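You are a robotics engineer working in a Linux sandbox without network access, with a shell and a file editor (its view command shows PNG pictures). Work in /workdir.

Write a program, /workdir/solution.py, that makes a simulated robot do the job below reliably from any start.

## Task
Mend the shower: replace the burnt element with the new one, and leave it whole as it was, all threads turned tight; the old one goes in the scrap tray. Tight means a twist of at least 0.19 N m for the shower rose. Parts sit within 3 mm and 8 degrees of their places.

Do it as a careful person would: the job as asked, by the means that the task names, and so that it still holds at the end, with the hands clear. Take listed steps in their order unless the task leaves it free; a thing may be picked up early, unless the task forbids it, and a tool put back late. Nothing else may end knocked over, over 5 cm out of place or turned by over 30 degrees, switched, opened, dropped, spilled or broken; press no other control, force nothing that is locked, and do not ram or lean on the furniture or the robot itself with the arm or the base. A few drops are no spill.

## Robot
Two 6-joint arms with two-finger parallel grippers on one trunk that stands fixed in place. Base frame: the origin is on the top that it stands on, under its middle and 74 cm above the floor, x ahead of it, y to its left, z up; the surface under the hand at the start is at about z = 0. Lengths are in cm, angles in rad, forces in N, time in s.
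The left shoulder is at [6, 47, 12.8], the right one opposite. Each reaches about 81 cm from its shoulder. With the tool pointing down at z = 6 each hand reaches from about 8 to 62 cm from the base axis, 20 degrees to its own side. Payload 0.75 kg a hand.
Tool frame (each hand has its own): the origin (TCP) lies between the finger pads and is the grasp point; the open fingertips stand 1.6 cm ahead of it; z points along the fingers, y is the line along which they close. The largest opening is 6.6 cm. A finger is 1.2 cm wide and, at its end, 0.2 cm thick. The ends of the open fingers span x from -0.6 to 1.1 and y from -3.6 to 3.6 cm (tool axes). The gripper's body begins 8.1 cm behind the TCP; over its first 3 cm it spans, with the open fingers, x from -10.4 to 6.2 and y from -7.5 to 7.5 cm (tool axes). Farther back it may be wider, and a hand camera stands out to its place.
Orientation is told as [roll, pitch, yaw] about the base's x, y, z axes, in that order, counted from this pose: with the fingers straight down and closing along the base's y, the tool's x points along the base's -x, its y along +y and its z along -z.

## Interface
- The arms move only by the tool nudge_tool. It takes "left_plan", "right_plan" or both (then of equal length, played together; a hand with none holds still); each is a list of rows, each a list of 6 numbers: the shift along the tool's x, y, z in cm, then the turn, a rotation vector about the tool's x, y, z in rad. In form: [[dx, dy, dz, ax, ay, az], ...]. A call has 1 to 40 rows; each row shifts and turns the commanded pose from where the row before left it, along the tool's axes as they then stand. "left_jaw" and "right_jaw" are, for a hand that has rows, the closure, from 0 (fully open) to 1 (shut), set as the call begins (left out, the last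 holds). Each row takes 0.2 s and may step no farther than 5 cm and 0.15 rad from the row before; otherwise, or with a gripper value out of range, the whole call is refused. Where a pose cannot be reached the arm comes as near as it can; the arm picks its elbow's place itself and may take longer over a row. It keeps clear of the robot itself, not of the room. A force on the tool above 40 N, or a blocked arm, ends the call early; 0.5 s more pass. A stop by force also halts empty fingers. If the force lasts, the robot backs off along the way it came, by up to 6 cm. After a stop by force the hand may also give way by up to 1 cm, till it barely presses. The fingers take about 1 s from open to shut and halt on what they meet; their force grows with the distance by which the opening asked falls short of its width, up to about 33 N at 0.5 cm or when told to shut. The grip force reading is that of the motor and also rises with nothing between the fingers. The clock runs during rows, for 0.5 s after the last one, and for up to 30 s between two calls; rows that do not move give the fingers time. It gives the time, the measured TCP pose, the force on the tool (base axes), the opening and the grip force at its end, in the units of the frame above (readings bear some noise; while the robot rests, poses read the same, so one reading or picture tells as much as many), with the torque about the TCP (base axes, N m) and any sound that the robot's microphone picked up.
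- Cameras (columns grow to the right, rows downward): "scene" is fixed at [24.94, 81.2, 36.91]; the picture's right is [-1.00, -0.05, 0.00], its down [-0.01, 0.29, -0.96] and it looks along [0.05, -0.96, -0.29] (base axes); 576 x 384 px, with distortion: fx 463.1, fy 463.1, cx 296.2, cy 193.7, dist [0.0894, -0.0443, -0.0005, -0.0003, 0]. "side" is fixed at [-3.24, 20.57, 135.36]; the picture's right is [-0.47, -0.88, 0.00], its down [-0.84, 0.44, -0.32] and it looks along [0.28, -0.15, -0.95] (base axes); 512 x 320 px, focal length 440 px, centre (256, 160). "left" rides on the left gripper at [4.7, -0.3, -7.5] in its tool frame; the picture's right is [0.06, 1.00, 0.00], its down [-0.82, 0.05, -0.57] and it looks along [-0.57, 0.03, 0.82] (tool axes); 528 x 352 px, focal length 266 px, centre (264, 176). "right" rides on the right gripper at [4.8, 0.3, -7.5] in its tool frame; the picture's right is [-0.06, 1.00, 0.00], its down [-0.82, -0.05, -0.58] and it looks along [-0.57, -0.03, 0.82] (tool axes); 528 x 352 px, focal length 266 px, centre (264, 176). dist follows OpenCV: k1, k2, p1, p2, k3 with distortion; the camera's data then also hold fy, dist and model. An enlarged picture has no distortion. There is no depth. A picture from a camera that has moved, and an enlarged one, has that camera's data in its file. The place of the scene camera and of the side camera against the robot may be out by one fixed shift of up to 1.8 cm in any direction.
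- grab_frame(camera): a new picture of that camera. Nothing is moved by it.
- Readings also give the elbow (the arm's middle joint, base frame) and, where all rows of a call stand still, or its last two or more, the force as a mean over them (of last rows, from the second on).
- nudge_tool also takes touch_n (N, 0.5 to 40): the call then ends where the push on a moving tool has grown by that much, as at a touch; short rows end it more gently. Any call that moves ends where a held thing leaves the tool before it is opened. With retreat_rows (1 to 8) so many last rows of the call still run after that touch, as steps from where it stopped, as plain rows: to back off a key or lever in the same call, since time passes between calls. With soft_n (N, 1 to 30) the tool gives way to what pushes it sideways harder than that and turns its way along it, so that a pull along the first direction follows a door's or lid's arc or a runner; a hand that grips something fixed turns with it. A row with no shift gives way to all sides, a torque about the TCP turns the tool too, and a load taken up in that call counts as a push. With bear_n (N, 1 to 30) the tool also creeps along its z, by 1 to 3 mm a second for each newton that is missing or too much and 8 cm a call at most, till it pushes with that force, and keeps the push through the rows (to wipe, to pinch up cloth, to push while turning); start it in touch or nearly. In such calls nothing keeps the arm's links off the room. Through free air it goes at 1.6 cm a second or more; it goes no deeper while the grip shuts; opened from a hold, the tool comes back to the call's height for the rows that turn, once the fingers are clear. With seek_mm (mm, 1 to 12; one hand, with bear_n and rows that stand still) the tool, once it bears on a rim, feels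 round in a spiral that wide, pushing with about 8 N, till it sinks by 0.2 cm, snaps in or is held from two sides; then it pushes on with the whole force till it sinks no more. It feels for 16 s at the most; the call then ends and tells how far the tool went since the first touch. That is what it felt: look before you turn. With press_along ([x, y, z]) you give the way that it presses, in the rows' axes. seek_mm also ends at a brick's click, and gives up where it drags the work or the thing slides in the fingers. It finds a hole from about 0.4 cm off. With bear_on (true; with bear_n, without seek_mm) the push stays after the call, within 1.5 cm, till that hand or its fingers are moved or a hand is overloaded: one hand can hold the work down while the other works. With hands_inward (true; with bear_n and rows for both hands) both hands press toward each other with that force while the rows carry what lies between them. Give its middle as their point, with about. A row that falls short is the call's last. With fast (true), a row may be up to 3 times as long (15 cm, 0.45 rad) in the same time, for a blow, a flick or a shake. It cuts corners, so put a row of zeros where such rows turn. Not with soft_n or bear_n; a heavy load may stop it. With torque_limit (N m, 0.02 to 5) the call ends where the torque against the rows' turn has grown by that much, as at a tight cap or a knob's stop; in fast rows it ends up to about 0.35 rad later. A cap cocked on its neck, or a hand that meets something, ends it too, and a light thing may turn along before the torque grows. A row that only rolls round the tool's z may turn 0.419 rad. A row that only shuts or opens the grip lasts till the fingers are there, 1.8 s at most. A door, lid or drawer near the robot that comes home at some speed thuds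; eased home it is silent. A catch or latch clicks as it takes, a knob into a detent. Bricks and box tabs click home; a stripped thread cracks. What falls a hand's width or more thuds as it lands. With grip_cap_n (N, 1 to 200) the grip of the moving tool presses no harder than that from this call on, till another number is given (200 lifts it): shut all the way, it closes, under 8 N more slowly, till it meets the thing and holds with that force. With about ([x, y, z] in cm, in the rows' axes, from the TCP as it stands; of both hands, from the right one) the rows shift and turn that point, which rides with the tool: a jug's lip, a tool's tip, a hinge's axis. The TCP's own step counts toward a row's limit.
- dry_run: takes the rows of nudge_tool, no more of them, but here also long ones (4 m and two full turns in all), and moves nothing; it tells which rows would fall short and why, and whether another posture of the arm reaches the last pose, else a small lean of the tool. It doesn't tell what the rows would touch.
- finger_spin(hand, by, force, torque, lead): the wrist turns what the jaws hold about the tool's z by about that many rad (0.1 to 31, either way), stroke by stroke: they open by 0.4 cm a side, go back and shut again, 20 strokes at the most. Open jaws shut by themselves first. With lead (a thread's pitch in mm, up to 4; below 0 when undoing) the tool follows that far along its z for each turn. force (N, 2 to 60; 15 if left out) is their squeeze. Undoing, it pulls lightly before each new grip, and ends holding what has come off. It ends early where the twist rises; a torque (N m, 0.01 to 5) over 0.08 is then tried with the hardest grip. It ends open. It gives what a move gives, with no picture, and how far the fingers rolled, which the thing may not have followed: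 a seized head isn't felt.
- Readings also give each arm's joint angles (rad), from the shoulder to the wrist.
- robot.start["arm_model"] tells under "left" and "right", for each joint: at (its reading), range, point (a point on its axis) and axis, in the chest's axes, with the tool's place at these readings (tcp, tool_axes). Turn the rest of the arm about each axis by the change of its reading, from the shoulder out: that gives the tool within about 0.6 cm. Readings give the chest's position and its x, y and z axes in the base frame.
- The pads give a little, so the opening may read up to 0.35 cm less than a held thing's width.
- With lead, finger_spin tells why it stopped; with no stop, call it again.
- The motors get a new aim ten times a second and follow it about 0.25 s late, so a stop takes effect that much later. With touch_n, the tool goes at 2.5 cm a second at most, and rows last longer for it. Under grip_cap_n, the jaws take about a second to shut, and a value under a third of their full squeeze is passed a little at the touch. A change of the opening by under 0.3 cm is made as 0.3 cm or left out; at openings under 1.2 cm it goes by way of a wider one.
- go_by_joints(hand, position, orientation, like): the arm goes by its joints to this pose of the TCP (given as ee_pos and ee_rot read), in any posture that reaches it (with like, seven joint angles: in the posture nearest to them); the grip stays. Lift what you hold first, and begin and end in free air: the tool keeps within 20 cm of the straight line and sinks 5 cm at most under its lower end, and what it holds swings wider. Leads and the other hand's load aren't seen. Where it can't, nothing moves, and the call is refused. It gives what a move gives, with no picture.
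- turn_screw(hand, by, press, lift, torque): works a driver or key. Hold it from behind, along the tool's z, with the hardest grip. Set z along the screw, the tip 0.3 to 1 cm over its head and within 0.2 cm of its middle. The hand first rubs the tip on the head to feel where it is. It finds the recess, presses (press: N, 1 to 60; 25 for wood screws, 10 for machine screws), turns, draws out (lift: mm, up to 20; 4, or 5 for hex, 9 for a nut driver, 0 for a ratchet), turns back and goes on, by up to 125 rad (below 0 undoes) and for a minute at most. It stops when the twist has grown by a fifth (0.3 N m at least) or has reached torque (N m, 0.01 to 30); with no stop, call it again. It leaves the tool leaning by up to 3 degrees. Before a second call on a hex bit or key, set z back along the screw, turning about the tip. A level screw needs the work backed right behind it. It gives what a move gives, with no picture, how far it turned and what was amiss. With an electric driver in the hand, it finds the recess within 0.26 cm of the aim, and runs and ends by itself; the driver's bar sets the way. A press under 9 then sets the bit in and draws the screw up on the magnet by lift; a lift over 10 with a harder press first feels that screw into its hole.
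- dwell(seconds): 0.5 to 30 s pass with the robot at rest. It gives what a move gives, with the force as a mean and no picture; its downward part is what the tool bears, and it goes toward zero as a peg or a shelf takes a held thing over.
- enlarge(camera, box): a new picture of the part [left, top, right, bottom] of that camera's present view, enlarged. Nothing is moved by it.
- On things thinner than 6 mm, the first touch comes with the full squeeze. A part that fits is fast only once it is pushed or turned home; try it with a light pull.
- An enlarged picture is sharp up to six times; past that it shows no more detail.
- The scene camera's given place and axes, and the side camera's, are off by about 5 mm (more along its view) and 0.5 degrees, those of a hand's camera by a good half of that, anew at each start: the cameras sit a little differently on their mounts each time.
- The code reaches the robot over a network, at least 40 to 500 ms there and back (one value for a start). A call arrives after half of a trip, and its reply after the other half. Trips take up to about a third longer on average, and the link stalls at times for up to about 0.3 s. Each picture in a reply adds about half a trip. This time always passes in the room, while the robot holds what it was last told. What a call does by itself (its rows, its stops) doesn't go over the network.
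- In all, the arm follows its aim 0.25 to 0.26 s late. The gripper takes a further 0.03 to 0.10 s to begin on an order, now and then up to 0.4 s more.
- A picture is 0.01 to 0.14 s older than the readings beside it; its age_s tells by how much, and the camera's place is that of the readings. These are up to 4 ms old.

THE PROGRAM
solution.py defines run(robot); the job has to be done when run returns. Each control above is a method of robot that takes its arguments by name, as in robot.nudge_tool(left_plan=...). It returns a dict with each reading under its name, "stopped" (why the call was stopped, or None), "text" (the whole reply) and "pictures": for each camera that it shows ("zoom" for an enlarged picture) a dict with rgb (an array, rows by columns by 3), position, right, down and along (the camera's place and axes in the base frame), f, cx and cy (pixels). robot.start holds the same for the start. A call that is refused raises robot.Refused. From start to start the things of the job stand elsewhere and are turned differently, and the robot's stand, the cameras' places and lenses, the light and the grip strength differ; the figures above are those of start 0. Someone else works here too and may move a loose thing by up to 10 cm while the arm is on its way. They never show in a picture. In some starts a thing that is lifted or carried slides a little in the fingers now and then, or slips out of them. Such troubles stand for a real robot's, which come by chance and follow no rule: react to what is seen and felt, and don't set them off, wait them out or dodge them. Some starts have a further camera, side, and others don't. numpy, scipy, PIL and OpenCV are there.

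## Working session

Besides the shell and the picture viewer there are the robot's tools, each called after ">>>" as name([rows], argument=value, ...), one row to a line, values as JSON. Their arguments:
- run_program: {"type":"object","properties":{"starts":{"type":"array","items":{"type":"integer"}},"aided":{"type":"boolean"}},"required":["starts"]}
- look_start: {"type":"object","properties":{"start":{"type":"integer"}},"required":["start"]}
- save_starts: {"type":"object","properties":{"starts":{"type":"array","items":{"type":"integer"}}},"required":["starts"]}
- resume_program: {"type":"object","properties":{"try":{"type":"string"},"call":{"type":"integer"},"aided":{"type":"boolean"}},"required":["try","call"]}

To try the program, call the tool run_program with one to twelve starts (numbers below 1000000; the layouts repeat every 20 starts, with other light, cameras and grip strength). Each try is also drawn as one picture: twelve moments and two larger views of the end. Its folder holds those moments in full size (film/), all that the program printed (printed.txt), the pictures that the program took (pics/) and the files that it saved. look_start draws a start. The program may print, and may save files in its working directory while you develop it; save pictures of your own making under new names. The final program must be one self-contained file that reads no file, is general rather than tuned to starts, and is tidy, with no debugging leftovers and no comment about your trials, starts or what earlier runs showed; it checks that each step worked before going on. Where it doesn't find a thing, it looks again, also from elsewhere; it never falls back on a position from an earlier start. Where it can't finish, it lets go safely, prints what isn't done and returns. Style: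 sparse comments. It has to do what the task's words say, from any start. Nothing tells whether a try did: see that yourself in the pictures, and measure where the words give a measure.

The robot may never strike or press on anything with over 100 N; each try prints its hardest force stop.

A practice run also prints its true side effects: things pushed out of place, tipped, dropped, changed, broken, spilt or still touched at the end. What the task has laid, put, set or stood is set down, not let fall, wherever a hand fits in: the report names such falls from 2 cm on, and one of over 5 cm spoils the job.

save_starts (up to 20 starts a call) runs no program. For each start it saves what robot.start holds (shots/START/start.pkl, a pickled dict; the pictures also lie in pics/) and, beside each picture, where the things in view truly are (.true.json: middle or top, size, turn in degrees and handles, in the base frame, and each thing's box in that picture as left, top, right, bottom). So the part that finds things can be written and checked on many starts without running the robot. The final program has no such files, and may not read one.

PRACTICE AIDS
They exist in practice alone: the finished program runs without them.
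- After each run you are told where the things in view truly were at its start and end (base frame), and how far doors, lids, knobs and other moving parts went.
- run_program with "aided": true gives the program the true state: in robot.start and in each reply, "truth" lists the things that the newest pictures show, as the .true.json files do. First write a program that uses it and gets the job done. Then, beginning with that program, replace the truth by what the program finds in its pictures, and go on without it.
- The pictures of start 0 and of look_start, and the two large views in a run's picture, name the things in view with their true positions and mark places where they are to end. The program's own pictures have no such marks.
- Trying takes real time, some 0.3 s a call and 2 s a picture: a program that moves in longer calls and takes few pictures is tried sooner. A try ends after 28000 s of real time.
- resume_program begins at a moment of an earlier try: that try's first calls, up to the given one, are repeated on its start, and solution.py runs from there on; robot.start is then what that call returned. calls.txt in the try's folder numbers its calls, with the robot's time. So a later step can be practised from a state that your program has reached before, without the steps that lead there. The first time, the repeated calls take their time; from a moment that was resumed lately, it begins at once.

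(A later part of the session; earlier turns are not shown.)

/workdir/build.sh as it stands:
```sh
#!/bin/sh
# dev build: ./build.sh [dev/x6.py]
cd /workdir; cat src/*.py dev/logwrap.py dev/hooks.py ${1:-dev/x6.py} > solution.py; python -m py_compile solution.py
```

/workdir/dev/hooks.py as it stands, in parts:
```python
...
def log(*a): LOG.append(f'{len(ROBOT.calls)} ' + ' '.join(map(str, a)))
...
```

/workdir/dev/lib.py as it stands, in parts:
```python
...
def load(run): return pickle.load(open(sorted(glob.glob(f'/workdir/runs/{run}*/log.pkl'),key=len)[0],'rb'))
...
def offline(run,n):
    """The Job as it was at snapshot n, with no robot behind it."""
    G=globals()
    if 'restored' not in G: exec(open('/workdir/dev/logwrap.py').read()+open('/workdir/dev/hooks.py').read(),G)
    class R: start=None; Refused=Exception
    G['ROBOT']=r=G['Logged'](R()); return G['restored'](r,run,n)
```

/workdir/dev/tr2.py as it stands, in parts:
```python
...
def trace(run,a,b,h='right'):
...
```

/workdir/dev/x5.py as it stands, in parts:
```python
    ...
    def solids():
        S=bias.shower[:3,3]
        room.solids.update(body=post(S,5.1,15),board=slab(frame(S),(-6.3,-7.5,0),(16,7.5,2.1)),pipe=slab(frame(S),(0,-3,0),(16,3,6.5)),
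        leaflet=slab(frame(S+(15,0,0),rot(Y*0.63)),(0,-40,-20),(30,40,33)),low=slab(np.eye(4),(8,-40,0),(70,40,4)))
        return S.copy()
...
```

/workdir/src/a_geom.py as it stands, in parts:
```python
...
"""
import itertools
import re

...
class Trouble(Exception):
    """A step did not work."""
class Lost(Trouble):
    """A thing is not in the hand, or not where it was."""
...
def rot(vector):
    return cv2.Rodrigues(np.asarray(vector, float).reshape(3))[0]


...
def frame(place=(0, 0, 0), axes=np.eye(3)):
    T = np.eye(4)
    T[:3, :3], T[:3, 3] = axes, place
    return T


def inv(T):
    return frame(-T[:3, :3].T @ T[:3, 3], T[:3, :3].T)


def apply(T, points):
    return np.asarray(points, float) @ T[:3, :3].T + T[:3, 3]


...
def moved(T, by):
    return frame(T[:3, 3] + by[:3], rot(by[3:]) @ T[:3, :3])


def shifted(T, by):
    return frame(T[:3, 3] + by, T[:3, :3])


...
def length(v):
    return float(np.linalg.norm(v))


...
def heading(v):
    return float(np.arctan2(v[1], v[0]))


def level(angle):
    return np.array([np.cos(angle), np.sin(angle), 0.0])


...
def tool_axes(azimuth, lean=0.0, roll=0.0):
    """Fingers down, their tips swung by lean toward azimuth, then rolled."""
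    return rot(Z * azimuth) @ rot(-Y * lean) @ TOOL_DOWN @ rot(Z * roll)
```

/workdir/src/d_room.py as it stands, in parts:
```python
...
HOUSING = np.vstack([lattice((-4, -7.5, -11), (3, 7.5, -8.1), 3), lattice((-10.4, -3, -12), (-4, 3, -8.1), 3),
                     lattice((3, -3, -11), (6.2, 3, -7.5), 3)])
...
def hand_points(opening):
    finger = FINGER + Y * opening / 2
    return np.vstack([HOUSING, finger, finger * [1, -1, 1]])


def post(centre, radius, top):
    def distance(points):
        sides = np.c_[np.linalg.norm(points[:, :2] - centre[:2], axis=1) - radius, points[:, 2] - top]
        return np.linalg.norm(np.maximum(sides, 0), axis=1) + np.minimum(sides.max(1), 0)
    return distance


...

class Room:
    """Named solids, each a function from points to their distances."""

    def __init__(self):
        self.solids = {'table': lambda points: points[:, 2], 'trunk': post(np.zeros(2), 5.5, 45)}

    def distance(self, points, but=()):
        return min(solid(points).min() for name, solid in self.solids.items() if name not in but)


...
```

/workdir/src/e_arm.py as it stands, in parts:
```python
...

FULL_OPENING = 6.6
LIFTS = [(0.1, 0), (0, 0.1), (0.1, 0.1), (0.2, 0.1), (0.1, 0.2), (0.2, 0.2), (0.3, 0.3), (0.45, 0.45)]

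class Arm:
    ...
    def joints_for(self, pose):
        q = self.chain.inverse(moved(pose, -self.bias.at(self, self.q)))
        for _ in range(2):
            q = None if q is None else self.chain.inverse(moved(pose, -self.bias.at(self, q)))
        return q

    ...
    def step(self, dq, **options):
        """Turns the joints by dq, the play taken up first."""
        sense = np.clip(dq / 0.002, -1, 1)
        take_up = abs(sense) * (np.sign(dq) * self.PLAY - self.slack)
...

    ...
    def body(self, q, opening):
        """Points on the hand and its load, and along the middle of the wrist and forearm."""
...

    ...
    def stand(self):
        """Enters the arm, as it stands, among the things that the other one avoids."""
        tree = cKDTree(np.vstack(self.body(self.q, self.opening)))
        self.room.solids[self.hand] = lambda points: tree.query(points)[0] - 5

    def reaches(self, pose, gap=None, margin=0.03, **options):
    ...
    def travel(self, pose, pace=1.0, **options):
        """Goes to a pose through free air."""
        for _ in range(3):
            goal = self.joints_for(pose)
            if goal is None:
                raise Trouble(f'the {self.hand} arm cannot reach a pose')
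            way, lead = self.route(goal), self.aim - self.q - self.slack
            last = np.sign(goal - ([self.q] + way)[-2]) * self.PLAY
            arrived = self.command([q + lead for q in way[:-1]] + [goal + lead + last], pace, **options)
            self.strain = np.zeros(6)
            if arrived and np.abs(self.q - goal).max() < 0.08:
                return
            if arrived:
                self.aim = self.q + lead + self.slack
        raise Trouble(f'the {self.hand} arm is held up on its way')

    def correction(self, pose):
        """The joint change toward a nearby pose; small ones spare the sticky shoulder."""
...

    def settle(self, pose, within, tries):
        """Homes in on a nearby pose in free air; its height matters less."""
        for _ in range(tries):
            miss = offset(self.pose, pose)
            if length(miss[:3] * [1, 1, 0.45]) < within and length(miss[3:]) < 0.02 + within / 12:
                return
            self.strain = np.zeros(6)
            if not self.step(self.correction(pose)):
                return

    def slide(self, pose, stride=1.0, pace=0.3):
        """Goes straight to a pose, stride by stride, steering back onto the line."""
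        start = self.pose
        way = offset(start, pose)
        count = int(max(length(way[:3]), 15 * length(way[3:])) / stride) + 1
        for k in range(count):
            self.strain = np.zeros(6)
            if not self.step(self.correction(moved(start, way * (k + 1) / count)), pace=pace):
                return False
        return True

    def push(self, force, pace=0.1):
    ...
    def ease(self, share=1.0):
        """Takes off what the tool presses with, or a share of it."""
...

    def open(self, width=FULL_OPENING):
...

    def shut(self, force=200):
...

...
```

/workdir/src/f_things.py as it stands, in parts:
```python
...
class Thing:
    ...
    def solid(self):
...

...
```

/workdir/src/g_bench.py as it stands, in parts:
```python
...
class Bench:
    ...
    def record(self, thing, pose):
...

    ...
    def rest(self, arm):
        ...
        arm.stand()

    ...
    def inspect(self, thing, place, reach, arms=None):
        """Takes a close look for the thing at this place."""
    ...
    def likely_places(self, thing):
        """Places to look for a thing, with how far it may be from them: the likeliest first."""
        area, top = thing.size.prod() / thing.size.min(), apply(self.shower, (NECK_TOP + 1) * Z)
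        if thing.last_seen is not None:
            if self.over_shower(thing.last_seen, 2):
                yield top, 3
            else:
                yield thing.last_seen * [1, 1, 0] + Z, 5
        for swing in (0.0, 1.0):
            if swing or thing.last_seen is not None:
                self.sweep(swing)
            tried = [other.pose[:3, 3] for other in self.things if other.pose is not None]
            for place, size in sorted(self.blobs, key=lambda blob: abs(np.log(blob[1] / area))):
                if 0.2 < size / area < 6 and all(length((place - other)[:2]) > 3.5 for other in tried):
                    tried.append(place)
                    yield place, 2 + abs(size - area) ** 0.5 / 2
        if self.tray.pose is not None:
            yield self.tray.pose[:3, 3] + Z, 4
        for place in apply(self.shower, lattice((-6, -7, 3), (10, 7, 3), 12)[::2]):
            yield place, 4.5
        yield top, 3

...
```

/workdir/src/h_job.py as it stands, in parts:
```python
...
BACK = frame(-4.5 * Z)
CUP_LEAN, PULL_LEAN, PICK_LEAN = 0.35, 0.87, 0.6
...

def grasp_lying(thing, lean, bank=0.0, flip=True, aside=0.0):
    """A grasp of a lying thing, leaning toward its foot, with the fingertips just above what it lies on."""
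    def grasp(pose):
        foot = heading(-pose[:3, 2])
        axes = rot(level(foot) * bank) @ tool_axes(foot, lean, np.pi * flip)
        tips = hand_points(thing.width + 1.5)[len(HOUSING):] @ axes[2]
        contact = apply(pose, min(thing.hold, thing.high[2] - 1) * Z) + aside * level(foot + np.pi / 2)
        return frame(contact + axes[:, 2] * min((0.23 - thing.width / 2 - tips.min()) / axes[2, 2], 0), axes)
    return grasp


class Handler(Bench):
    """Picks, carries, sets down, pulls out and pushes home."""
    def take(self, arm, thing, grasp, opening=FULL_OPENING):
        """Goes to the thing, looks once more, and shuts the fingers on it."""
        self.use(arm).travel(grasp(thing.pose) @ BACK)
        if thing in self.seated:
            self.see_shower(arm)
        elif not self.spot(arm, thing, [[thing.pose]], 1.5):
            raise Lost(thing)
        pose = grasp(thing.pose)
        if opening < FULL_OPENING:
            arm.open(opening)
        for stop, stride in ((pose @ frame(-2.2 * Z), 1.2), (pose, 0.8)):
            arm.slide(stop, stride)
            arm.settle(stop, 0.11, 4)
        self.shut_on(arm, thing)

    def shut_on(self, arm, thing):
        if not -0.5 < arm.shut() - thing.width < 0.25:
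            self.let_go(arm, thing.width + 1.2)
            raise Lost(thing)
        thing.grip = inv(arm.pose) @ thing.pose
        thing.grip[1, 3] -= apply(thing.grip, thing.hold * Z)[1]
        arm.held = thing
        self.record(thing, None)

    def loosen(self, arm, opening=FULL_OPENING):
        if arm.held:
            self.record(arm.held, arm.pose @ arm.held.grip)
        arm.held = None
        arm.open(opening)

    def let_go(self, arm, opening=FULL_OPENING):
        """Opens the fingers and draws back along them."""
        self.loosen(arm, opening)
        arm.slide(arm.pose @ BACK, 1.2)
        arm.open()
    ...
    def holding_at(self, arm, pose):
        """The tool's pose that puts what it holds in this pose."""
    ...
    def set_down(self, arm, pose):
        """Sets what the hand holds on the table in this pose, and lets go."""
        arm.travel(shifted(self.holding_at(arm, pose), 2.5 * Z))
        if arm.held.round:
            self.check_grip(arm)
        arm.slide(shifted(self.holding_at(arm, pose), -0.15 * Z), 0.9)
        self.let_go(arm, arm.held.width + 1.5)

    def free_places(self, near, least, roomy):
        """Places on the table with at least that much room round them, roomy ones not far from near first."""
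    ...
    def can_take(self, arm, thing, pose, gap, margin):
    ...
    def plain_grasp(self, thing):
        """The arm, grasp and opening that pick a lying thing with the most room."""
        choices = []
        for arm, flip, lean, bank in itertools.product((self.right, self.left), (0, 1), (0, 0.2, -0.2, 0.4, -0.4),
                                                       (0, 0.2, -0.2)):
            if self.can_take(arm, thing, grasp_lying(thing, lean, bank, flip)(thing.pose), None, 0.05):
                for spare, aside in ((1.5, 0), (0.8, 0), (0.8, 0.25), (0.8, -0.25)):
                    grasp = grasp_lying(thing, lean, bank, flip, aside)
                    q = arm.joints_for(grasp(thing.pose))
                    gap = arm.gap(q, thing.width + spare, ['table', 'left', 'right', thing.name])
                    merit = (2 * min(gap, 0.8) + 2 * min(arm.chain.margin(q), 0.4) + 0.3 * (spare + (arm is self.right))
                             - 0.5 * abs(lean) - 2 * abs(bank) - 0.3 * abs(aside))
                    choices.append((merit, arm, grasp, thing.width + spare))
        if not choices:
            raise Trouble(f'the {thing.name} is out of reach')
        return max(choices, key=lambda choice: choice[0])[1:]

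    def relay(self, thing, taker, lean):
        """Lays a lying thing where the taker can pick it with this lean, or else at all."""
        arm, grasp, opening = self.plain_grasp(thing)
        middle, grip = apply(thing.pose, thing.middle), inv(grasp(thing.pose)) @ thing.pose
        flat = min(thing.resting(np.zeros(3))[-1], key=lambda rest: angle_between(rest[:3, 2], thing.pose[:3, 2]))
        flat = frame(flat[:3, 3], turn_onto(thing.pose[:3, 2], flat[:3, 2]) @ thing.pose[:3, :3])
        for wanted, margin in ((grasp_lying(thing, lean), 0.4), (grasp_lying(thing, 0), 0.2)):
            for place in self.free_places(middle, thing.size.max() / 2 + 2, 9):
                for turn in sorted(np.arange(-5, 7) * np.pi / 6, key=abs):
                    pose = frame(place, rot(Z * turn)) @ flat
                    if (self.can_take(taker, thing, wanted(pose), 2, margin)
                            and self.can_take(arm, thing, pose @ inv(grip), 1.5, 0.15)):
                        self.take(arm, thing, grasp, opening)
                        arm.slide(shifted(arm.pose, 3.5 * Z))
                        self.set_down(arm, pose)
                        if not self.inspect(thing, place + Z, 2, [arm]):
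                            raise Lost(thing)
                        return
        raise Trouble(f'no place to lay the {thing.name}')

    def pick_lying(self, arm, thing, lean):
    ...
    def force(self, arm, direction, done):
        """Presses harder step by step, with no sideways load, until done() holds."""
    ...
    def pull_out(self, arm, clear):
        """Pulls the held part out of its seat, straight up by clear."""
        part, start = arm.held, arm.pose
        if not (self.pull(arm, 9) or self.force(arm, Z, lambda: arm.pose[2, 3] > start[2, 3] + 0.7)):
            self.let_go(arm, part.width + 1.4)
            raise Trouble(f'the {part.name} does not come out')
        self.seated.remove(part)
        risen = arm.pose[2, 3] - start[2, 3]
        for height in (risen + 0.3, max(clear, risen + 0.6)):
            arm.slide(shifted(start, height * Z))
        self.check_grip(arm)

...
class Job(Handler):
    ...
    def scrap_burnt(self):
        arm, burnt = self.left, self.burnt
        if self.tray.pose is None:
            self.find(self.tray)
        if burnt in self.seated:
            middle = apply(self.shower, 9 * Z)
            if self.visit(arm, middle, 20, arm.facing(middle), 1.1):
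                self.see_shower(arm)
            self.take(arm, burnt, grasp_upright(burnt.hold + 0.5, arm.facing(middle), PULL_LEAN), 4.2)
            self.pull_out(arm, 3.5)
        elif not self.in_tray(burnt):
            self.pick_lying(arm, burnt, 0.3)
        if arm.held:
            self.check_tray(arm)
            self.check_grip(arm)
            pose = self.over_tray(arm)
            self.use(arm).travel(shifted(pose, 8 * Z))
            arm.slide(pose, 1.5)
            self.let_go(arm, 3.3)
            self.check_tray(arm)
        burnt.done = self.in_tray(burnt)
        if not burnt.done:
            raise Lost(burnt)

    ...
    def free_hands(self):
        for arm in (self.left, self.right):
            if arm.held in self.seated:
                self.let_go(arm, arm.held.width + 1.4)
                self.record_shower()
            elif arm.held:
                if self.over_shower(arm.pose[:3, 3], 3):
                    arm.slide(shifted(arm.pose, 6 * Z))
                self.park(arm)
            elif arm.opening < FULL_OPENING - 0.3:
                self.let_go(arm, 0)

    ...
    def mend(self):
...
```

View /workdir/pics/m.png

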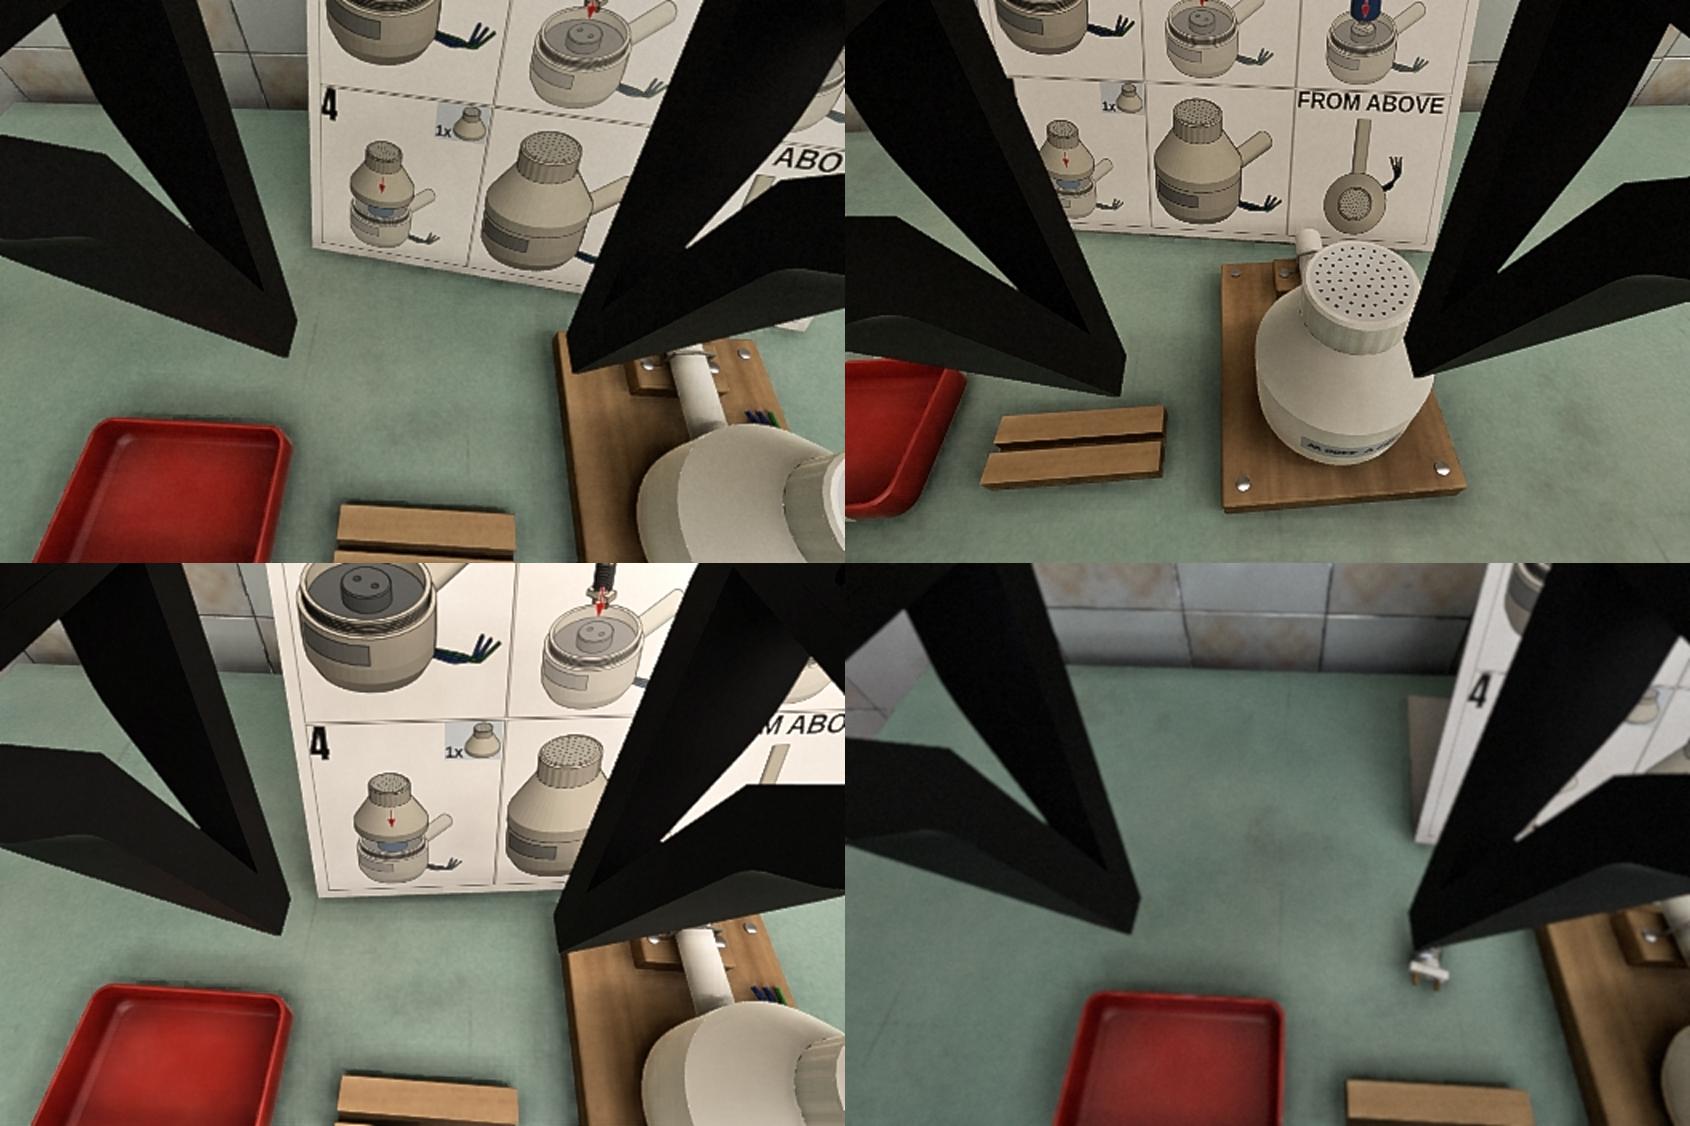

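```bash
cd /workdir && cat > /tmp/d1.py <<'E'
exec(open('/workdir/dev/lib.py').read())
import re
for d in sorted(glob.glob('/workdir/runs/028*')):
    L=pickle.load(open(d+'/log.pkl','rb')); steps=[(int(l.split()[0]),l.split()[2]) for l in open(d+'/trace.txt') if l.split()[1]=='>' and l.split()[2] not in ('check_grip','measure')]
    out=[]
    for i,(name,kw,r) in enumerate(L['calls']):
        if name!='nudge_tool': continue
        h='left' if 'left_plan' in kw else 'right'; F=r[h+'_contact_force']
        if F[2]>14 or np.linalg.norm(F)>30:
            out.append(f"{i}:{([''] +[s for n,s in steps if n<=i])[-1]}:{F[2]:.0f}/{np.linalg.norm(F):.0f}")
    print(d[-12:],' '.join(out))
E
python /tmp/d1.py
```

```text
/028_start14 105:set_down:17/17 142:set_down:18/18 304:force:17/20 305:force:14/19
/028_start16 29:sweep:-14/31 264:force:17/23 334:force:14/16 336:force:17/18 337:force:22/28
/028_start19 40:sweep:-14/33 44:take_rose_off:7/33 45:take_rose_off:8/31 46:take_rose_off:7/32 64:grip_rose:-14/31 81:pull:-11/31 127:set_down:17/17 320:force:15/19 321:force:17/24 322:force:17/22 323:force:22/32 324:force:22/32 361:start_thread:7/31 362:start_thread:6/31 417:let_go:-12/31
s/028_start3 29:sweep:-14/31 42:take_rose_off:7/33 44:take_rose_off:7/33 45:take_rose_off:6/31 130:set_down:15/15 249:let_go:14/19 315:force:16/18 369:force:17/21 370:force:17/19 371:force:19/25 410:start_thread:6/33 411:start_thread:8/32 419:start_thread:17/22 460:let_go:-11/31
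s/028_start4 127:set_down:22/23 206:set_down:16/20 207:let_go:17/17 315:force:20/24 316:force:19/25
s/028_start5 257:inspect:-4/34 277:set_down:15/20 284:inspect:-5/31 290:take:0/30 305:set_down:14/15 306:let_go:19/21 312:inspect:-4/34 432:force:18/20 433:force:15/17 434:force:14/18
s/028_start8 90:set_down:15/16 124:set_down:18/19 182:inspect:-6/33 267:force:16/18 323:force:15/18
s/028_start9 31:sweep:-13/30 212:take:15/18 213:take:21/24 214:take:30/33 215:take:28/28 216:take:35/36 217:take:36/39 250:set_down:19/19 370:force:16/18 371:force:20/24 372:force:15/18 420:start_thread:16/19 422:start_thread:15/19
```

```bash
cd /workdir && cat > /tmp/ed.py <<'E'
import re
def sub(f,a,b,n=1):
    s=open(f).read(); assert s.count(a)>=1,(f,a); assert n==0 or s.count(a)==n,(f,a,s.count(a)); open(f,'w').write(s.replace(a,b))
E
cat > /tmp/e1.py <<'E'
exec(open('/tmp/ed.py').read())
A='src/e_arm.py'; H='src/h_job.py'; G='src/g_bench.py'
sub(A,'''    def settle(self, pose, within, tries):''','''    def steer(self, pose, pace=1.0):
        """One step toward a nearby pose; tells whether the way was free."""
        self.strain = np.zeros(6)
        free = self.step(self.correction(pose), pace=pace)
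        if self.force[2] > BLOCKED and pose[2, 3] < self.pose[2, 3]:
            self.ease()
            return False
        return free

    def settle(self, pose, within, tries):''')
sub(A,'''                return
            self.strain = np.zeros(6)
            if not self.step(self.correction(pose)):
                return

    def slide(self, pose, stride=1.0, pace=0.3):''','''                break
            if not self.steer(pose):
                break

    def slide(self, pose, stride=1.0):''')
sub(A,'''        for k in range(count):
            self.strain = np.zeros(6)
            if not self.step(self.correction(moved(start, way * (k + 1) / count)), pace=pace):
                return False
        return True
''','''        return all(self.steer(moved(start, way * (k + 1) / count), 0.3) for k in range(count))
''')
sub(A,"FULL_OPENING = 6.6\n","FULL_OPENING, BLOCKED = 6.6, 19\n")
sub(H,'''def grasp_lying(thing, lean, bank=0.0, flip=True, aside=0.0):
    """A grasp of a lying thing, leaning toward its foot, with the fingertips just above what it lies on."""
    def grasp(pose):
        foot = heading(-pose[:3, 2])
        axes = rot(level(foot) * bank) @ tool_axes(foot, lean, np.pi * flip)
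        tips = hand_points(thing.width + 1.5)[len(HOUSING):] @ axes[2]
        contact = apply(pose, min(thing.hold, thing.high[2] - 1) * Z) + aside * level(foot + np.pi / 2)
''','''def grasp_lying(thing, lean, bank=0.0, flip=True, aside=0.0, endwise=False):
    """A grasp of a lying thing, leaning toward its foot, with the fingertips just above what it lies on."""
    def grasp(pose):
        foot = heading(-pose[:3, 2])
        azimuth = foot + endwise * np.pi / 2
        axes = rot(level(azimuth) * bank) @ tool_axes(azimuth, lean, np.pi * flip)
        tips = hand_points(FULL_OPENING if endwise else thing.width + 1.5)[len(HOUSING):] @ axes[2]
        contact = apply(pose, thing.middle if endwise else min(thing.hold, thing.high[2] - 1) * Z)
        contact += aside * level(foot + np.pi / 2)
''')
sub(H,'''            arm.slide(stop, stride)
            arm.settle(stop, 0.11, 4)
        self.shut_on(arm, thing)

    def shut_on(self, arm, thing):
        if not -0.5 < arm.shut() - thing.width < 0.25:
            self.let_go(arm, thing.width + 1.2)
            raise Lost(thing)
        thing.grip = inv(arm.pose) @ thing.pose
        thing.grip[1, 3] -= apply(thing.grip, thing.hold * Z)[1]
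        arm.held = thing
        self.record(thing, None)

    def loosen(self, arm, opening=FULL_OPENING):
        if arm.held:
            self.record(arm.held, arm.pose @ arm.held.grip)
        arm.held = None
        arm.open(opening)

    def let_go(self, arm, opening=FULL_OPENING):
        """Opens the fingers and draws back along them."""
        self.loosen(arm, opening)
''','''            if arm.slide(stop, stride):
                arm.settle(stop, 0.11, 4)
            self.check_down(arm, stop)
        self.shut_on(arm, thing)

    def check_down(self, arm, pose):
        """If the hand has stayed above this pose, notes an obstacle under it and backs off."""
        if arm.pose[2, 3] > pose[2, 3] + 0.8:
            points = arm.body(arm.q, arm.opening)[0]
            lowest = points[points[:, 2] < points[:, 2].min() + 0.6]
            self.room.solids[f'snag {len(self.room.solids)}'] = cloud(lowest, 0.5)
            arm.slide(arm.pose @ BACK, 1.2)
            raise Trouble(f'something is in the way of the {arm.hand} hand')

    def shut_on(self, arm, thing):
        grip = inv(arm.pose) @ thing.pose
        endwise = abs(grip[1, 2]) > 0.7
        least, most = (thing.high[2], thing.size[2]) if endwise else (thing.width, thing.width)
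        if not least - 0.5 < arm.shut() < most + 0.25:
            self.let_go(arm, 1.2)
            raise Lost(thing)
        grip[1, 3] -= apply(grip, thing.middle if endwise else thing.hold * Z)[1]
        arm.held, thing.grip = thing, grip
        self.record(thing, None)

    def loosen(self, arm, by=FULL_OPENING):
        if arm.held:
            self.record(arm.held, arm.pose @ arm.held.grip)
        arm.held = None
        arm.open(arm.opening + by)

    def let_go(self, arm, by=FULL_OPENING):
        """Opens the fingers by this much, draws back along them, and opens them fully."""
        self.loosen(arm, by)
''')
sub(H,'''        arm.slide(shifted(self.holding_at(arm, pose), -0.15 * Z), 0.9)
        self.let_go(arm, arm.held.width + 1.5)''','''        arm.slide(shifted(self.holding_at(arm, pose), -0.15 * Z), 0.9)
        self.check_down(arm, self.holding_at(arm, pose))
        self.let_go(arm, 1.6)''')
sub(H,'''        for arm, flip, lean, bank in itertools.product((self.right, self.left), (0, 1), (0, 0.2, -0.2, 0.4, -0.4),
                                                       (0, 0.2, -0.2)):
            if self.can_take(arm, thing, grasp_lying(thing, lean, bank, flip)(thing.pose), None, 0.05):
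                for spare, aside in ((1.5, 0), (0.8, 0), (0.8, 0.25), (0.8, -0.25)):
                    grasp = grasp_lying(thing, lean, bank, flip, aside)
                    q = arm.joints_for(grasp(thing.pose))
                    gap = arm.gap(q, thing.width + spare, ['table', 'left', 'right', thing.name])
                    merit = (2 * min(gap, 0.8) + 2 * min(arm.chain.margin(q), 0.4) + 0.3 * (spare + (arm is self.right))
                             - 0.5 * abs(lean) - 2 * abs(bank) - 0.3 * abs(aside))
                    choices.append((merit, arm, grasp, thing.width + spare))
''','''        kinds = [(False, thing.width + 1.5, 0)] + [(False, thing.width + 0.8, aside) for aside in (0, 0.25, -0.25)]
        kinds += [(True, FULL_OPENING, aside) for aside in (0, 0.25, -0.25) if not thing.round]
        for arm, flip, lean, bank, (endwise, opening, aside) in itertools.product(
                (self.right, self.left), (0, 1), (0, 0.2, -0.2, 0.4, -0.4), (0, 0.2, -0.2), kinds):
            grasp = grasp_lying(thing, lean, bank, flip, aside, endwise)
            if not (endwise and bank) and self.can_take(arm, thing, grasp(thing.pose), None, 0.05):
                q = arm.joints_for(grasp(thing.pose))
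                gap = arm.gap(q, opening, ['table', 'left', 'right', thing.name])
                merit = (2 * min(gap, 0.8) + 2 * min(arm.chain.margin(q), 0.4) + 0.3 * (arm is self.right)
                         + 0.3 * (not endwise) * (opening - thing.width) - 0.5 * abs(lean) - 2 * abs(bank) - abs(aside))
                choices.append((merit, arm, grasp, opening))
''')
sub(H,'''        for wanted, margin in ((grasp_lying(thing, lean), 0.4), (grasp_lying(thing, 0), 0.2)):
            for place in self.free_places(middle, thing.size.max() / 2 + 2, 9):
                for turn in sorted(np.arange(-5, 7) * np.pi / 6, key=abs):
                    pose = frame(place, rot(Z * turn)) @ flat
                    if (self.can_take(taker, thing, wanted(pose), 2, margin)
                            and self.can_take(arm, thing, pose @ inv(grip), 1.5, 0.15)):
                        self.take(arm, thing, grasp, opening)
                        arm.slide(shifted(arm.pose, 3.5 * Z))
                        self.set_down(arm, pose)
                        if not self.inspect(thing, place + Z, 2, [arm]):
                            raise Lost(thing)
                        return
        raise Trouble(f'no place to lay the {thing.name}')
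''','''        places = self.free_places(middle, thing.size.max() / 2 + 1.5, 9)
        for (wanted, gap, margin), place, turn in itertools.product(
                ((lean, 2, 0.35), (lean, 1.3, 0.22), (0, 2, 0.2)), places, sorted(np.arange(-5, 7) * np.pi / 6, key=abs)):
            pose = frame(place, rot(Z * turn)) @ flat
            if (self.can_take(taker, thing, grasp_lying(thing, wanted)(pose), gap, margin)
                    and self.can_take(arm, thing, pose @ inv(grip), 1.3, 0.1)):
                break
        else:
            raise Trouble(f'no place to lay the {thing.name}')
        self.take(arm, thing, grasp, opening)
        arm.slide(shifted(arm.pose, 3.5 * Z))
        self.set_down(arm, pose)
        if not self.inspect(thing, place + Z, 2, [arm]):
            raise Lost(thing)
''')
sub(H,'''        for _ in range(3):
            if self.can_take(arm, thing, grasp(thing.pose), 0.8, 0.12):''','''        for gap, margin in ((0.8, 0.12), (0.5, 0.08), (0.3, 0.05)):
            if self.can_take(arm, thing, grasp(thing.pose), gap, margin):''')
sub(H,"self.let_go(arm, part.width + 1.4)","self.let_go(arm, 1.5)",2)
sub(H,"self.let_go(arm, 3.3)","self.let_go(arm, 1.5)")
sub(H,"self.let_go(arm, arm.held.width + 1.4)","self.let_go(arm, 1.5)")
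sub(A,'''        tree = cKDTree(np.vstack(self.body(self.q, self.opening)))
        self.room.solids[self.hand] = lambda points: tree.query(points)[0] - 5
''','''        self.room.solids[self.hand] = cloud(np.vstack(self.body(self.q, self.opening)), 5)
''')
sub('src/d_room.py','''class Room:''','''def cloud(centres, radius):
    tree = cKDTree(centres)
    return lambda points: tree.query(points)[0] - radius


class Room:''')
sub(G,'''            tried = [other.pose[:3, 3] for other in self.things if other.pose is not None]
            for place, size in sorted(self.blobs, key=lambda blob: abs(np.log(blob[1] / area))):
                if 0.2 < size / area < 6 and all(length((place - other)[:2]) > 3.5 for other in tried):
                    tried.append(place)
''','''            tried = [other.solid() for other in self.things if other.pose is not None]
            for place, size in sorted(self.blobs, key=lambda blob: abs(np.log(blob[1] / area))):
                if 0.2 < size / area < 6 and all(solid(place[None])[0] > 0.7 for solid in tried):
                    tried.append(post(place, 2.8, 2))
''')
E
python /tmp/e1.py && ./build.sh && cat > /tmp/d1.py <<'E'
exec(open('/workdir/dev/lib.py').read())
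import time
for d in sorted(glob.glob('/workdir/runs/028*')):
    L=pickle.load(open(d+'/log.pkl','rb'))
    for n in [x['n'] for x in L['notes'] if x.get('step')=='pick_lying'][:1]:
        J=offline(os.path.basename(d),n); t=J.new; t0=time.time()
        arm,grasp,op=J.plain_grasp(t); q=arm.joints_for(grasp(t.pose))
        print(d[-8:],t.pose[:3,3],arm.hand,op,[round(float(c.cell_contents),2) for c in grasp.__closure__ if not isinstance(c.cell_contents,Thing)],'margin %.2f gap %.2f'%(arm.chain.margin(q),arm.gap(q,op,['table','left','right',t.name])),'%.0fs'%(time.time()-t0),end=' ')
        class Stop(Exception): pass
        def take(*a):
            f=sys._getframe(1).f_locals; print('-> ',f['place'],round(f['turn'],2),f['wanted'],f['gap'],'%.0fs'%(time.time()-t0)); raise Stop
        J.take=take
        try: Handler.relay(J,t,J.right,PICK_LEAN)
        except (Stop,Trouble) as e: print(e,end='')
print(grasp.__code__.co_freevars)
E
python /tmp/d1.py
```

```text
_start14 [12.626 -7.745  1.048] right 3.4 [0.0, 0.0, 0.0, 1.0, 0.0] margin 0.81 gap 0.99 2s ->  [ 25.3   -44.056   0.   ] -1.05 0.6 2 6s
_start16 [32.334 -5.715  0.978] right 6.6 [0.0, 0.0, 1.0, 0.0, 0.2] margin 0.47 gap 0.79 2s ->  [23.4    4.556  0.   ] -2.62 0.6 2 4s
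_start19 [29.44   2.854  0.915] right 6.6 [0.25, 0.0, 1.0, 0.0, -0.2] margin 0.53 gap 0.81 2s ->  [17.7   12.333  0.   ] 0.52 0.6 2 5s
8_start3 [15.187 -2.514  0.893] right 3.4 [0.0, 0.0, 0.0, 0.0, 0.0] margin 0.81 gap 0.78 2s ->  [19.6  6.5  0. ] 1.05 0.6 2 4s
8_start4 [27.536 -6.056  1.102] right 6.6 [0.0, 0.0, 1.0, 1.0, 0.2] margin 0.57 gap 0.70 2s ->  [17.7   -5.167  0.   ] -1.05 0.6 2 4s
8_start5 [36.951  2.27   1.   ] right 3.4 [0.0, 0.0, 0.0, 1.0, -0.4] margin 0.47 gap 1.65 1s ->  [ 12.    -12.944   0.   ] 0.0 0.6 2 5s
8_start8 [44.173  1.381  0.981] left 3.4 [0.0, 0.0, 0.0, 0.0, -0.4] margin 0.37 gap 3.30 1s ->  [25.3   -1.278  0.   ] -2.62 0.6 2 2s
8_start9 [32.512 -4.87   1.056] right 6.6 [0.0, 0.0, 1.0, 0.0, 0.0] margin 0.56 gap 0.89 2s ->  [19.6   -9.056  0.   ] 1.57 0.6 2 4s
('aside', 'bank', 'endwise', 'flip', 'lean', 'thing')
```

```bash
cd /workdir && cat > /tmp/e1.py <<'E'
exec(open('/tmp/ed.py').read())
H='src/h_job.py'
s=open(H).read()
s+='''
    def give_up(self):
        """Sets down what the hands hold, if need be right where they are, and sends them home."""
        ignoring = contextlib.suppress(Trouble, self.right.robot.Refused)
        with ignoring:
            self.free_hands()
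        for arm in sorted((self.left, self.right), key=lambda arm: arm is not self.busy):
            with ignoring:
                if arm.held:
                    arm.slide(shifted(arm.pose, -arm.pose[2, 3] * Z))
                    self.let_go(arm, 1.5)
                self.rest(arm)


def run(robot):
    job = Job(robot)
    try:
        job.mend()
    except (Trouble, robot.Refused) as trouble:
        job.give_up()
        missing = [part.name for part in (job.burnt, job.new, job.cup, job.rose) if not part.done]
        print(f'Stopped: {trouble}. Not put where it belongs: {", ".join(missing) or "nothing"}.')
    else:
        print('The new element is in, the shower is closed and tight, and the burnt element is in the scrap tray.')
'''
open(H,'w').write(s)
sub('src/a_geom.py','import itertools\n','import contextlib\nimport itertools\n')
E
python /tmp/e1.py && ./build.sh
```

```text
(no output)
```

>>> run_program(starts=[11,12,13,15,17,18,29,36,24,39,45,20], aided=true)

```text
start 11: the program ran to its end; ended at 834 s after 416 calls; force stops 0; side effects: none; picture: runs/029_start11/film.png
truly, at the start (base frame, cm): new element middle [17.3, -9.3, 1.0], turned 96.0 degrees; shower rose middle [36.5, -15.0, 11.1], turned -90.0 degrees; shower scrap top [36.5, 18.0, 0.4], turned -90.0 degrees; slotted block middle [35.0, 2.0, 0.8], turned -90.0 degrees; scrap tray middle [36.5, 18.0, 1.5], turned -90.0 degrees; shower leaflet middle [64.2, -16.0, 13.3], turned -93.0 degrees
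truly, at the end (base frame, cm): new element middle [36.5, -15.0, 10.5], turned 89.0 degrees; shower rose middle [36.5, -15.0, 11.1], turned -34.0 degrees; burnt element middle [37.1, 18.4, 1.4], turned -133.0 degrees; shower scrap top [36.5, 18.0, 0.4], turned -90.0 degrees; scrap tray middle [36.5, 18.0, 1.5], turned -90.0 degrees; slotted block middle [35.0, 2.0, 0.8], turned -90.0 degrees
rose off [ 0.008 -0.023  0.039  0.006 -0.006  0.   ] 0.8596491228070176 0.8790322580645161
real 628 s

start 12: the program ran to its end; ended at 647 s after 406 calls; force stops 0; side effects: none; picture: runs/029_start12/film.png
truly, at the start (base frame, cm): new element middle [26.9, 2.0, 1.0], turned 38.0 degrees; shower rose middle [36.5, -10.0, 11.1], turned -90.0 degrees; shower scrap top [36.5, 23.0, 0.4], turned -90.0 degrees; slotted block middle [35.0, 7.0, 0.8], turned -90.0 degrees; scrap tray middle [36.5, 23.0, 1.5], turned -90.0 degrees; shower leaflet middle [63.5, -13.7, 13.3], turned -100.0 degrees
truly, at the end (base frame, cm): new element middle [36.5, -10.0, 10.5], turned 89.0 degrees; shower rose middle [36.5, -10.0, 11.1], turned 86.0 degrees; burnt element middle [37.3, 23.5, 1.4], turned -130.0 degrees; shower scrap top [36.5, 23.0, 0.4], turned -90.0 degrees; scrap tray middle [36.5, 23.0, 1.5], turned -90.0 degrees; slotted block middle [35.0, 7.0, 0.8], turned -90.0 degrees
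rose off [-0.002  0.005  0.047  0.006 -0.007 -0.   ] 0.9272727272727272 0.9596774193548387
real 523 s

start 13: the program ran to its end; ended at 618 s after 392 calls; force stops 0; side effects: none; picture: runs/029_start13/film.png
truly, at the start (base frame, cm): new element middle [25.4, 0.1, 1.0], turned 127.0 degrees; shower rose middle [36.5, -15.0, 11.1], turned -90.0 degrees; shower scrap top [36.5, 18.0, 0.4], turned -90.0 degrees; slotted block middle [35.0, 2.0, 0.8], turned -90.0 degrees; scrap tray middle [36.5, 18.0, 1.5], turned -90.0 degrees; shower leaflet middle [64.3, -5.1, 13.3], turned -86.0 degrees
truly, at the end (base frame, cm): new element middle [36.5, -15.0, 10.5], turned 89.0 degrees; heating cup middle [36.5, -15.0, 10.7], turned -90.0 degrees; shower rose middle [36.5, -15.0, 11.1], turned 21.0 degrees; burnt element middle [36.1, 17.9, 1.6], turned 141.0 degrees; shower scrap top [36.5, 18.0, 0.4], turned -90.0 degrees; scrap tray middle [36.5, 18.0, 1.5], turned -90.0 degrees; slotted block middle [35.0, 2.0, 0.8], turned -90.0 degrees
rose off [-0.003 -0.016  0.023  0.003 -0.002 -0.   ] 0.9259259259259259 0.9193548387096774
real 508 s

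start 15: the program ran to its end; ended at 456 s after 279 calls; force stops 0; side effects: none; picture: runs/029_start15/film.png
truly, at the start (base frame, cm): new element middle [48.3, 6.3, 1.0], turned -73.0 degrees; shower rose middle [36.5, -15.0, 11.1], turned -90.0 degrees; shower scrap top [36.5, 18.0, 0.4], turned -90.0 degrees; slotted block middle [35.0, 2.0, 0.8], turned -90.0 degrees; scrap tray middle [36.5, 18.0, 1.5], turned -90.0 degrees; shower leaflet middle [64.8, -13.6, 13.3], turned -85.0 degrees
truly, at the end (base frame, cm): new element middle [51.4, 12.1, 1.0], turned -68.0 degrees; heating cup middle [40.8, -32.2, 3.2], turned -96.0 degrees; shower rose middle [21.7, -30.4, 3.6], turned -88.0 degrees; burnt element middle [36.8, 18.5, 1.4], turned -136.0 degrees; shower scrap top [36.5, 18.0, 0.4], turned -90.0 degrees; scrap tray middle [36.5, 18.0, 1.5], turned -90.0 degrees; slotted block middle [35.0, 2.0, 0.8], turned -90.0 degrees; shower leaflet middle [64.8, -13.6, 13.3], turned -85.0 degrees
trouble: lost the new element 234
trouble: lost the new element 239
trouble: lost the new element 244
trouble: lost the new element 249
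trouble: lost the new element 254
trouble: lost the new element 259
trouble: lost the new element 264
trouble: lost the new element 269
trouble: lost the new element 274
trouble: lost the new element 279
GAVE UP 279 lost the new element
real 364 s

start 17: the program ran to its end; ended at 745 s after 408 calls; force stops 0; side effects: none; picture: runs/029_start17/film.png
truly, at the start (base frame, cm): new element middle [25.1, -4.9, 1.0], turned -112.0 degrees; shower rose middle [36.5, -10.0, 11.1], turned -90.0 degrees; shower scrap top [36.5, 23.0, 0.4], turned -90.0 degrees; slotted block middle [35.0, 7.0, 0.8], turned -90.0 degrees; scrap tray middle [36.5, 23.0, 1.5], turned -90.0 degrees; shower leaflet middle [62.2, -21.1, 13.3], turned -98.0 degrees
truly, at the end (base frame, cm): new element middle [36.5, -10.0, 10.5], turned 87.0 degrees; shower rose middle [36.5, -10.0, 11.1], turned 67.0 degrees; burnt element middle [36.8, 23.5, 1.4], turned -131.0 degrees; shower scrap top [36.5, 23.0, 0.4], turned -90.0 degrees; scrap tray middle [36.5, 23.0, 1.5], turned -90.0 degrees; slotted block middle [35.0, 7.0, 0.8], turned -90.0 degrees; shower leaflet middle [62.2, -21.1, 13.3], turned -98.0 degrees
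rose off [-0.015  0.015  0.093  0.011 -0.012 -0.   ] 0.9152542372881356 0.9112903225806451
real 576 s

start 18: the program ran to its end; ended at 708 s after 428 calls; force stops 0; side effects: none; picture: runs/029_start18/film.png
truly, at the start (base frame, cm): new element middle [23.5, -14.0, 1.0], turned 56.0 degrees; shower rose middle [36.5, -15.0, 11.1], turned -90.0 degrees; shower scrap top [36.5, 18.0, 0.4], turned -90.0 degrees; shower leaflet middle [65.5, -25.4, 13.3], turned -88.0 degrees; slotted block middle [35.0, 2.0, 0.8], turned -90.0 degrees; scrap tray middle [36.5, 18.0, 1.5], turned -90.0 degrees
truly, at the end (base frame, cm): new element middle [36.5, -15.0, 10.5], turned 90.0 degrees; shower rose middle [36.5, -15.0, 11.1], turned 89.0 degrees; burnt element middle [36.6, 18.7, 1.4], turned -137.0 degrees; shower scrap top [36.5, 18.0, 0.4], turned -90.0 degrees; scrap tray middle [36.5, 18.0, 1.5], turned -90.0 degrees; slotted block middle [35.0, 2.0, 0.8], turned -90.0 degrees; shower leaflet middle [65.5, -25.4, 13.3], turned -88.0 degrees
rose off [-0.001 -0.012  0.104  0.012 -0.014  0.   ] 0.9090909090909091 0.9354838709677419
real 568 s

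start 29: the program ran to its end; ended at 494 s after 313 calls; force stops 0; side effects: none; picture: runs/029_start29/film.png
truly, at the start (base frame, cm): new element middle [35.0, -5.0, 1.0], turned 99.0 degrees; shower rose middle [36.5, -15.0, 11.1], turned -90.0 degrees; shower scrap top [36.5, 18.0, 0.4], turned -90.0 degrees; slotted block middle [35.0, 2.0, 0.8], turned -90.0 degrees; scrap tray middle [36.5, 18.0, 1.5], turned -90.0 degrees; shower leaflet middle [62.8, -19.8, 13.3], turned -86.0 degrees
truly, at the end (base frame, cm): new element middle [35.0, -5.0, 1.0], turned 99.0 degrees; heating cup middle [39.2, -32.7, 3.2], turned -90.0 degrees; shower rose middle [22.0, -30.8, 3.6], turned -94.0 degrees; burnt element middle [19.3, -3.0, 1.2], turned 129.0 degrees; shower scrap top [36.5, 18.0, 0.4], turned -90.0 degrees; slotted block middle [35.0, 2.0, 0.8], turned -90.0 degrees; scrap tray middle [36.5, 18.0, 1.5], turned -90.0 degrees; shower leaflet middle [62.8, -19.8, 13.3], turned -86.0 degrees
trouble: the scrap tray is out of reach 236
trouble: something is in the way of the left hand 245
trouble: the scrap tray is out of reach 281
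trouble: the right arm is held up on its way 295
trouble: the right arm is held up on its way 298
trouble: the right arm is held up on its way 301
trouble: the right arm is held up on its way 304
trouble: the right arm is held up on its way 307
trouble: the right arm is held up on its way 310
trouble: the right arm is held up on its way 313
GAVE UP 313 the right arm is held up on its way
real 427 s

start 36: the program ran to its end; ended at 862 s after 440 calls; force stops 0; side effects: none; picture: runs/029_start36/film.png
truly, at the start (base frame, cm): new element middle [34.4, -5.5, 1.0], turned 100.0 degrees; shower rose middle [36.5, -15.0, 11.1], turned -90.0 degrees; shower scrap top [36.5, 18.0, 0.4], turned -90.0 degrees; slotted block middle [35.0, 2.0, 0.8], turned -90.0 degrees; scrap tray middle [36.5, 18.0, 1.5], turned -90.0 degrees; shower leaflet middle [66.6, -17.4, 13.3], turned -88.0 degrees
truly, at the end (base frame, cm): new element middle [36.5, -15.0, 10.5], turned 88.0 degrees; shower rose middle [36.5, -15.0, 11.1], turned 41.0 degrees; burnt element middle [37.2, 18.4, 1.4], turned -136.0 degrees; shower scrap top [36.5, 18.0, 0.4], turned -90.0 degrees; scrap tray middle [36.5, 18.0, 1.5], turned -90.0 degrees; slotted block middle [35.0, 2.0, 0.8], turned -90.0 degrees
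rose off [ 0.016 -0.009  0.091  0.012 -0.017 -0.   ] 0.9137931034482759 0.8467741935483871
real 652 s

start 24: the program ran to its end; ended at 685 s after 398 calls; force stops 0; side effects: none; picture: runs/029_start24/film.png
truly, at the start (base frame, cm): new element middle [29.3, -6.2, 1.0], turned 88.0 degrees; shower rose middle [36.5, -15.0, 11.1], turned -90.0 degrees; shower scrap top [36.5, 18.0, 0.4], turned -90.0 degrees; slotted block middle [35.0, 2.0, 0.8], turned -90.0 degrees; scrap tray middle [36.5, 18.0, 1.5], turned -90.0 degrees; shower leaflet middle [63.3, -10.7, 13.3], turned -95.0 degrees
truly, at the end (base frame, cm): new element middle [36.5, -15.0, 10.5], turned 91.0 degrees; shower rose middle [36.5, -15.0, 11.1], turned 25.0 degrees; burnt element middle [36.7, 18.6, 1.4], turned -138.0 degrees; shower scrap top [36.5, 18.0, 0.4], turned -90.0 degrees; scrap tray middle [36.5, 18.0, 1.5], turned -90.0 degrees; slotted block middle [35.0, 2.0, 0.8], turned -90.0 degrees
rose off [ 0.012  0.002  0.053  0.006 -0.008 -0.   ] 0.9152542372881356 0.8225806451612904
real 540 s

start 39: the program ran to its end; ended at 683 s after 432 calls; force stops 0; side effects: none; picture: runs/029_start39/film.png
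truly, at the start (base frame, cm): new element middle [29.1, 1.4, 1.0], turned -1.0 degrees; shower rose middle [36.5, -5.0, 11.1], turned -90.0 degrees; shower scrap top [36.5, 28.0, 0.4], turned -90.0 degrees; slotted block middle [35.0, 12.0, 0.8], turned -90.0 degrees; scrap tray middle [36.5, 28.0, 1.5], turned -90.0 degrees; shower leaflet middle [61.5, 1.8, 13.3], turned -84.0 degrees
truly, at the end (base frame, cm): new element middle [36.5, -5.0, 10.5], turned 90.0 degrees; shower rose middle [36.5, -5.0, 11.1], turned 54.0 degrees; burnt element middle [37.1, 28.7, 1.4], turned -131.0 degrees; shower scrap top [36.5, 28.0, 0.4], turned -90.0 degrees; scrap tray middle [36.5, 28.0, 1.5], turned -90.0 degrees; slotted block middle [35.0, 12.0, 0.8], turned -90.0 degrees
trouble: lost the rose 344
rose off [-0.003  0.001  0.041  0.008 -0.004  0.   ] 0.8813559322033898 0.872
real 557 s

start 45: the program ran to its end; ended at 702 s after 426 calls; force stops 0; side effects: none; picture: runs/029_start45/film.png
truly, at the start (base frame, cm): new element middle [37.8, 3.8, 1.0], turned 161.0 degrees; shower rose middle [26.5, -15.0, 11.1], turned -90.0 degrees; shower scrap top [26.5, 18.0, 0.4], turned -90.0 degrees; slotted block middle [25.0, 2.0, 0.8], turned -90.0 degrees; scrap tray middle [26.5, 18.0, 1.5], turned -90.0 degrees; shower leaflet middle [55.6, -11.2, 13.3], turned -86.0 degrees
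truly, at the end (base frame, cm): new element middle [26.5, -15.0, 10.5], turned 88.0 degrees; shower rose middle [26.5, -15.0, 11.1], turned 58.0 degrees; burnt element middle [26.6, 17.6, 1.6], turned 125.0 degrees; shower scrap top [26.5, 18.0, 0.4], turned -90.0 degrees; scrap tray middle [26.5, 18.0, 1.5], turned -90.0 degrees; slotted block middle [25.0, 2.0, 0.8], turned -90.0 degrees; shower leaflet middle [55.6, -11.2, 13.3], turned -86.0 degrees
rose off [ 0.001  0.023  0.094  0.017 -0.012 -0.   ] 0.9344262295081968 0.84
real 574 s

start 20: the program ran to its end; ended at 697 s after 404 calls; force stops 0; side effects: none; picture: runs/029_start20/film.png
truly, at the start (base frame, cm): new element middle [22.0, -1.0, 1.0], turned 143.0 degrees; shower rose middle [36.5, -10.0, 11.1], turned -90.0 degrees; shower scrap top [36.5, 23.0, 0.4], turned -90.0 degrees; slotted block middle [35.0, 7.0, 0.8], turned -90.0 degrees; scrap tray middle [36.5, 23.0, 1.5], turned -90.0 degrees; shower leaflet middle [62.1, -23.1, 13.3], turned -100.0 degrees
truly, at the end (base frame, cm): new element middle [36.5, -10.0, 10.5], turned 89.0 degrees; shower rose middle [36.5, -10.0, 11.1], turned 21.0 degrees; burnt element middle [36.3, 22.7, 1.6], turned 146.0 degrees; shower scrap top [36.5, 23.0, 0.4], turned -90.0 degrees; scrap tray middle [36.5, 23.0, 1.5], turned -90.0 degrees; slotted block middle [35.0, 7.0, 0.8], turned -90.0 degrees; shower leaflet middle [62.1, -23.1, 13.3], turned -100.0 degrees
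rose off [ 0.001 -0.005  0.082  0.012 -0.009  0.   ] 0.9298245614035088 0.9435483870967742
real 551 s
```

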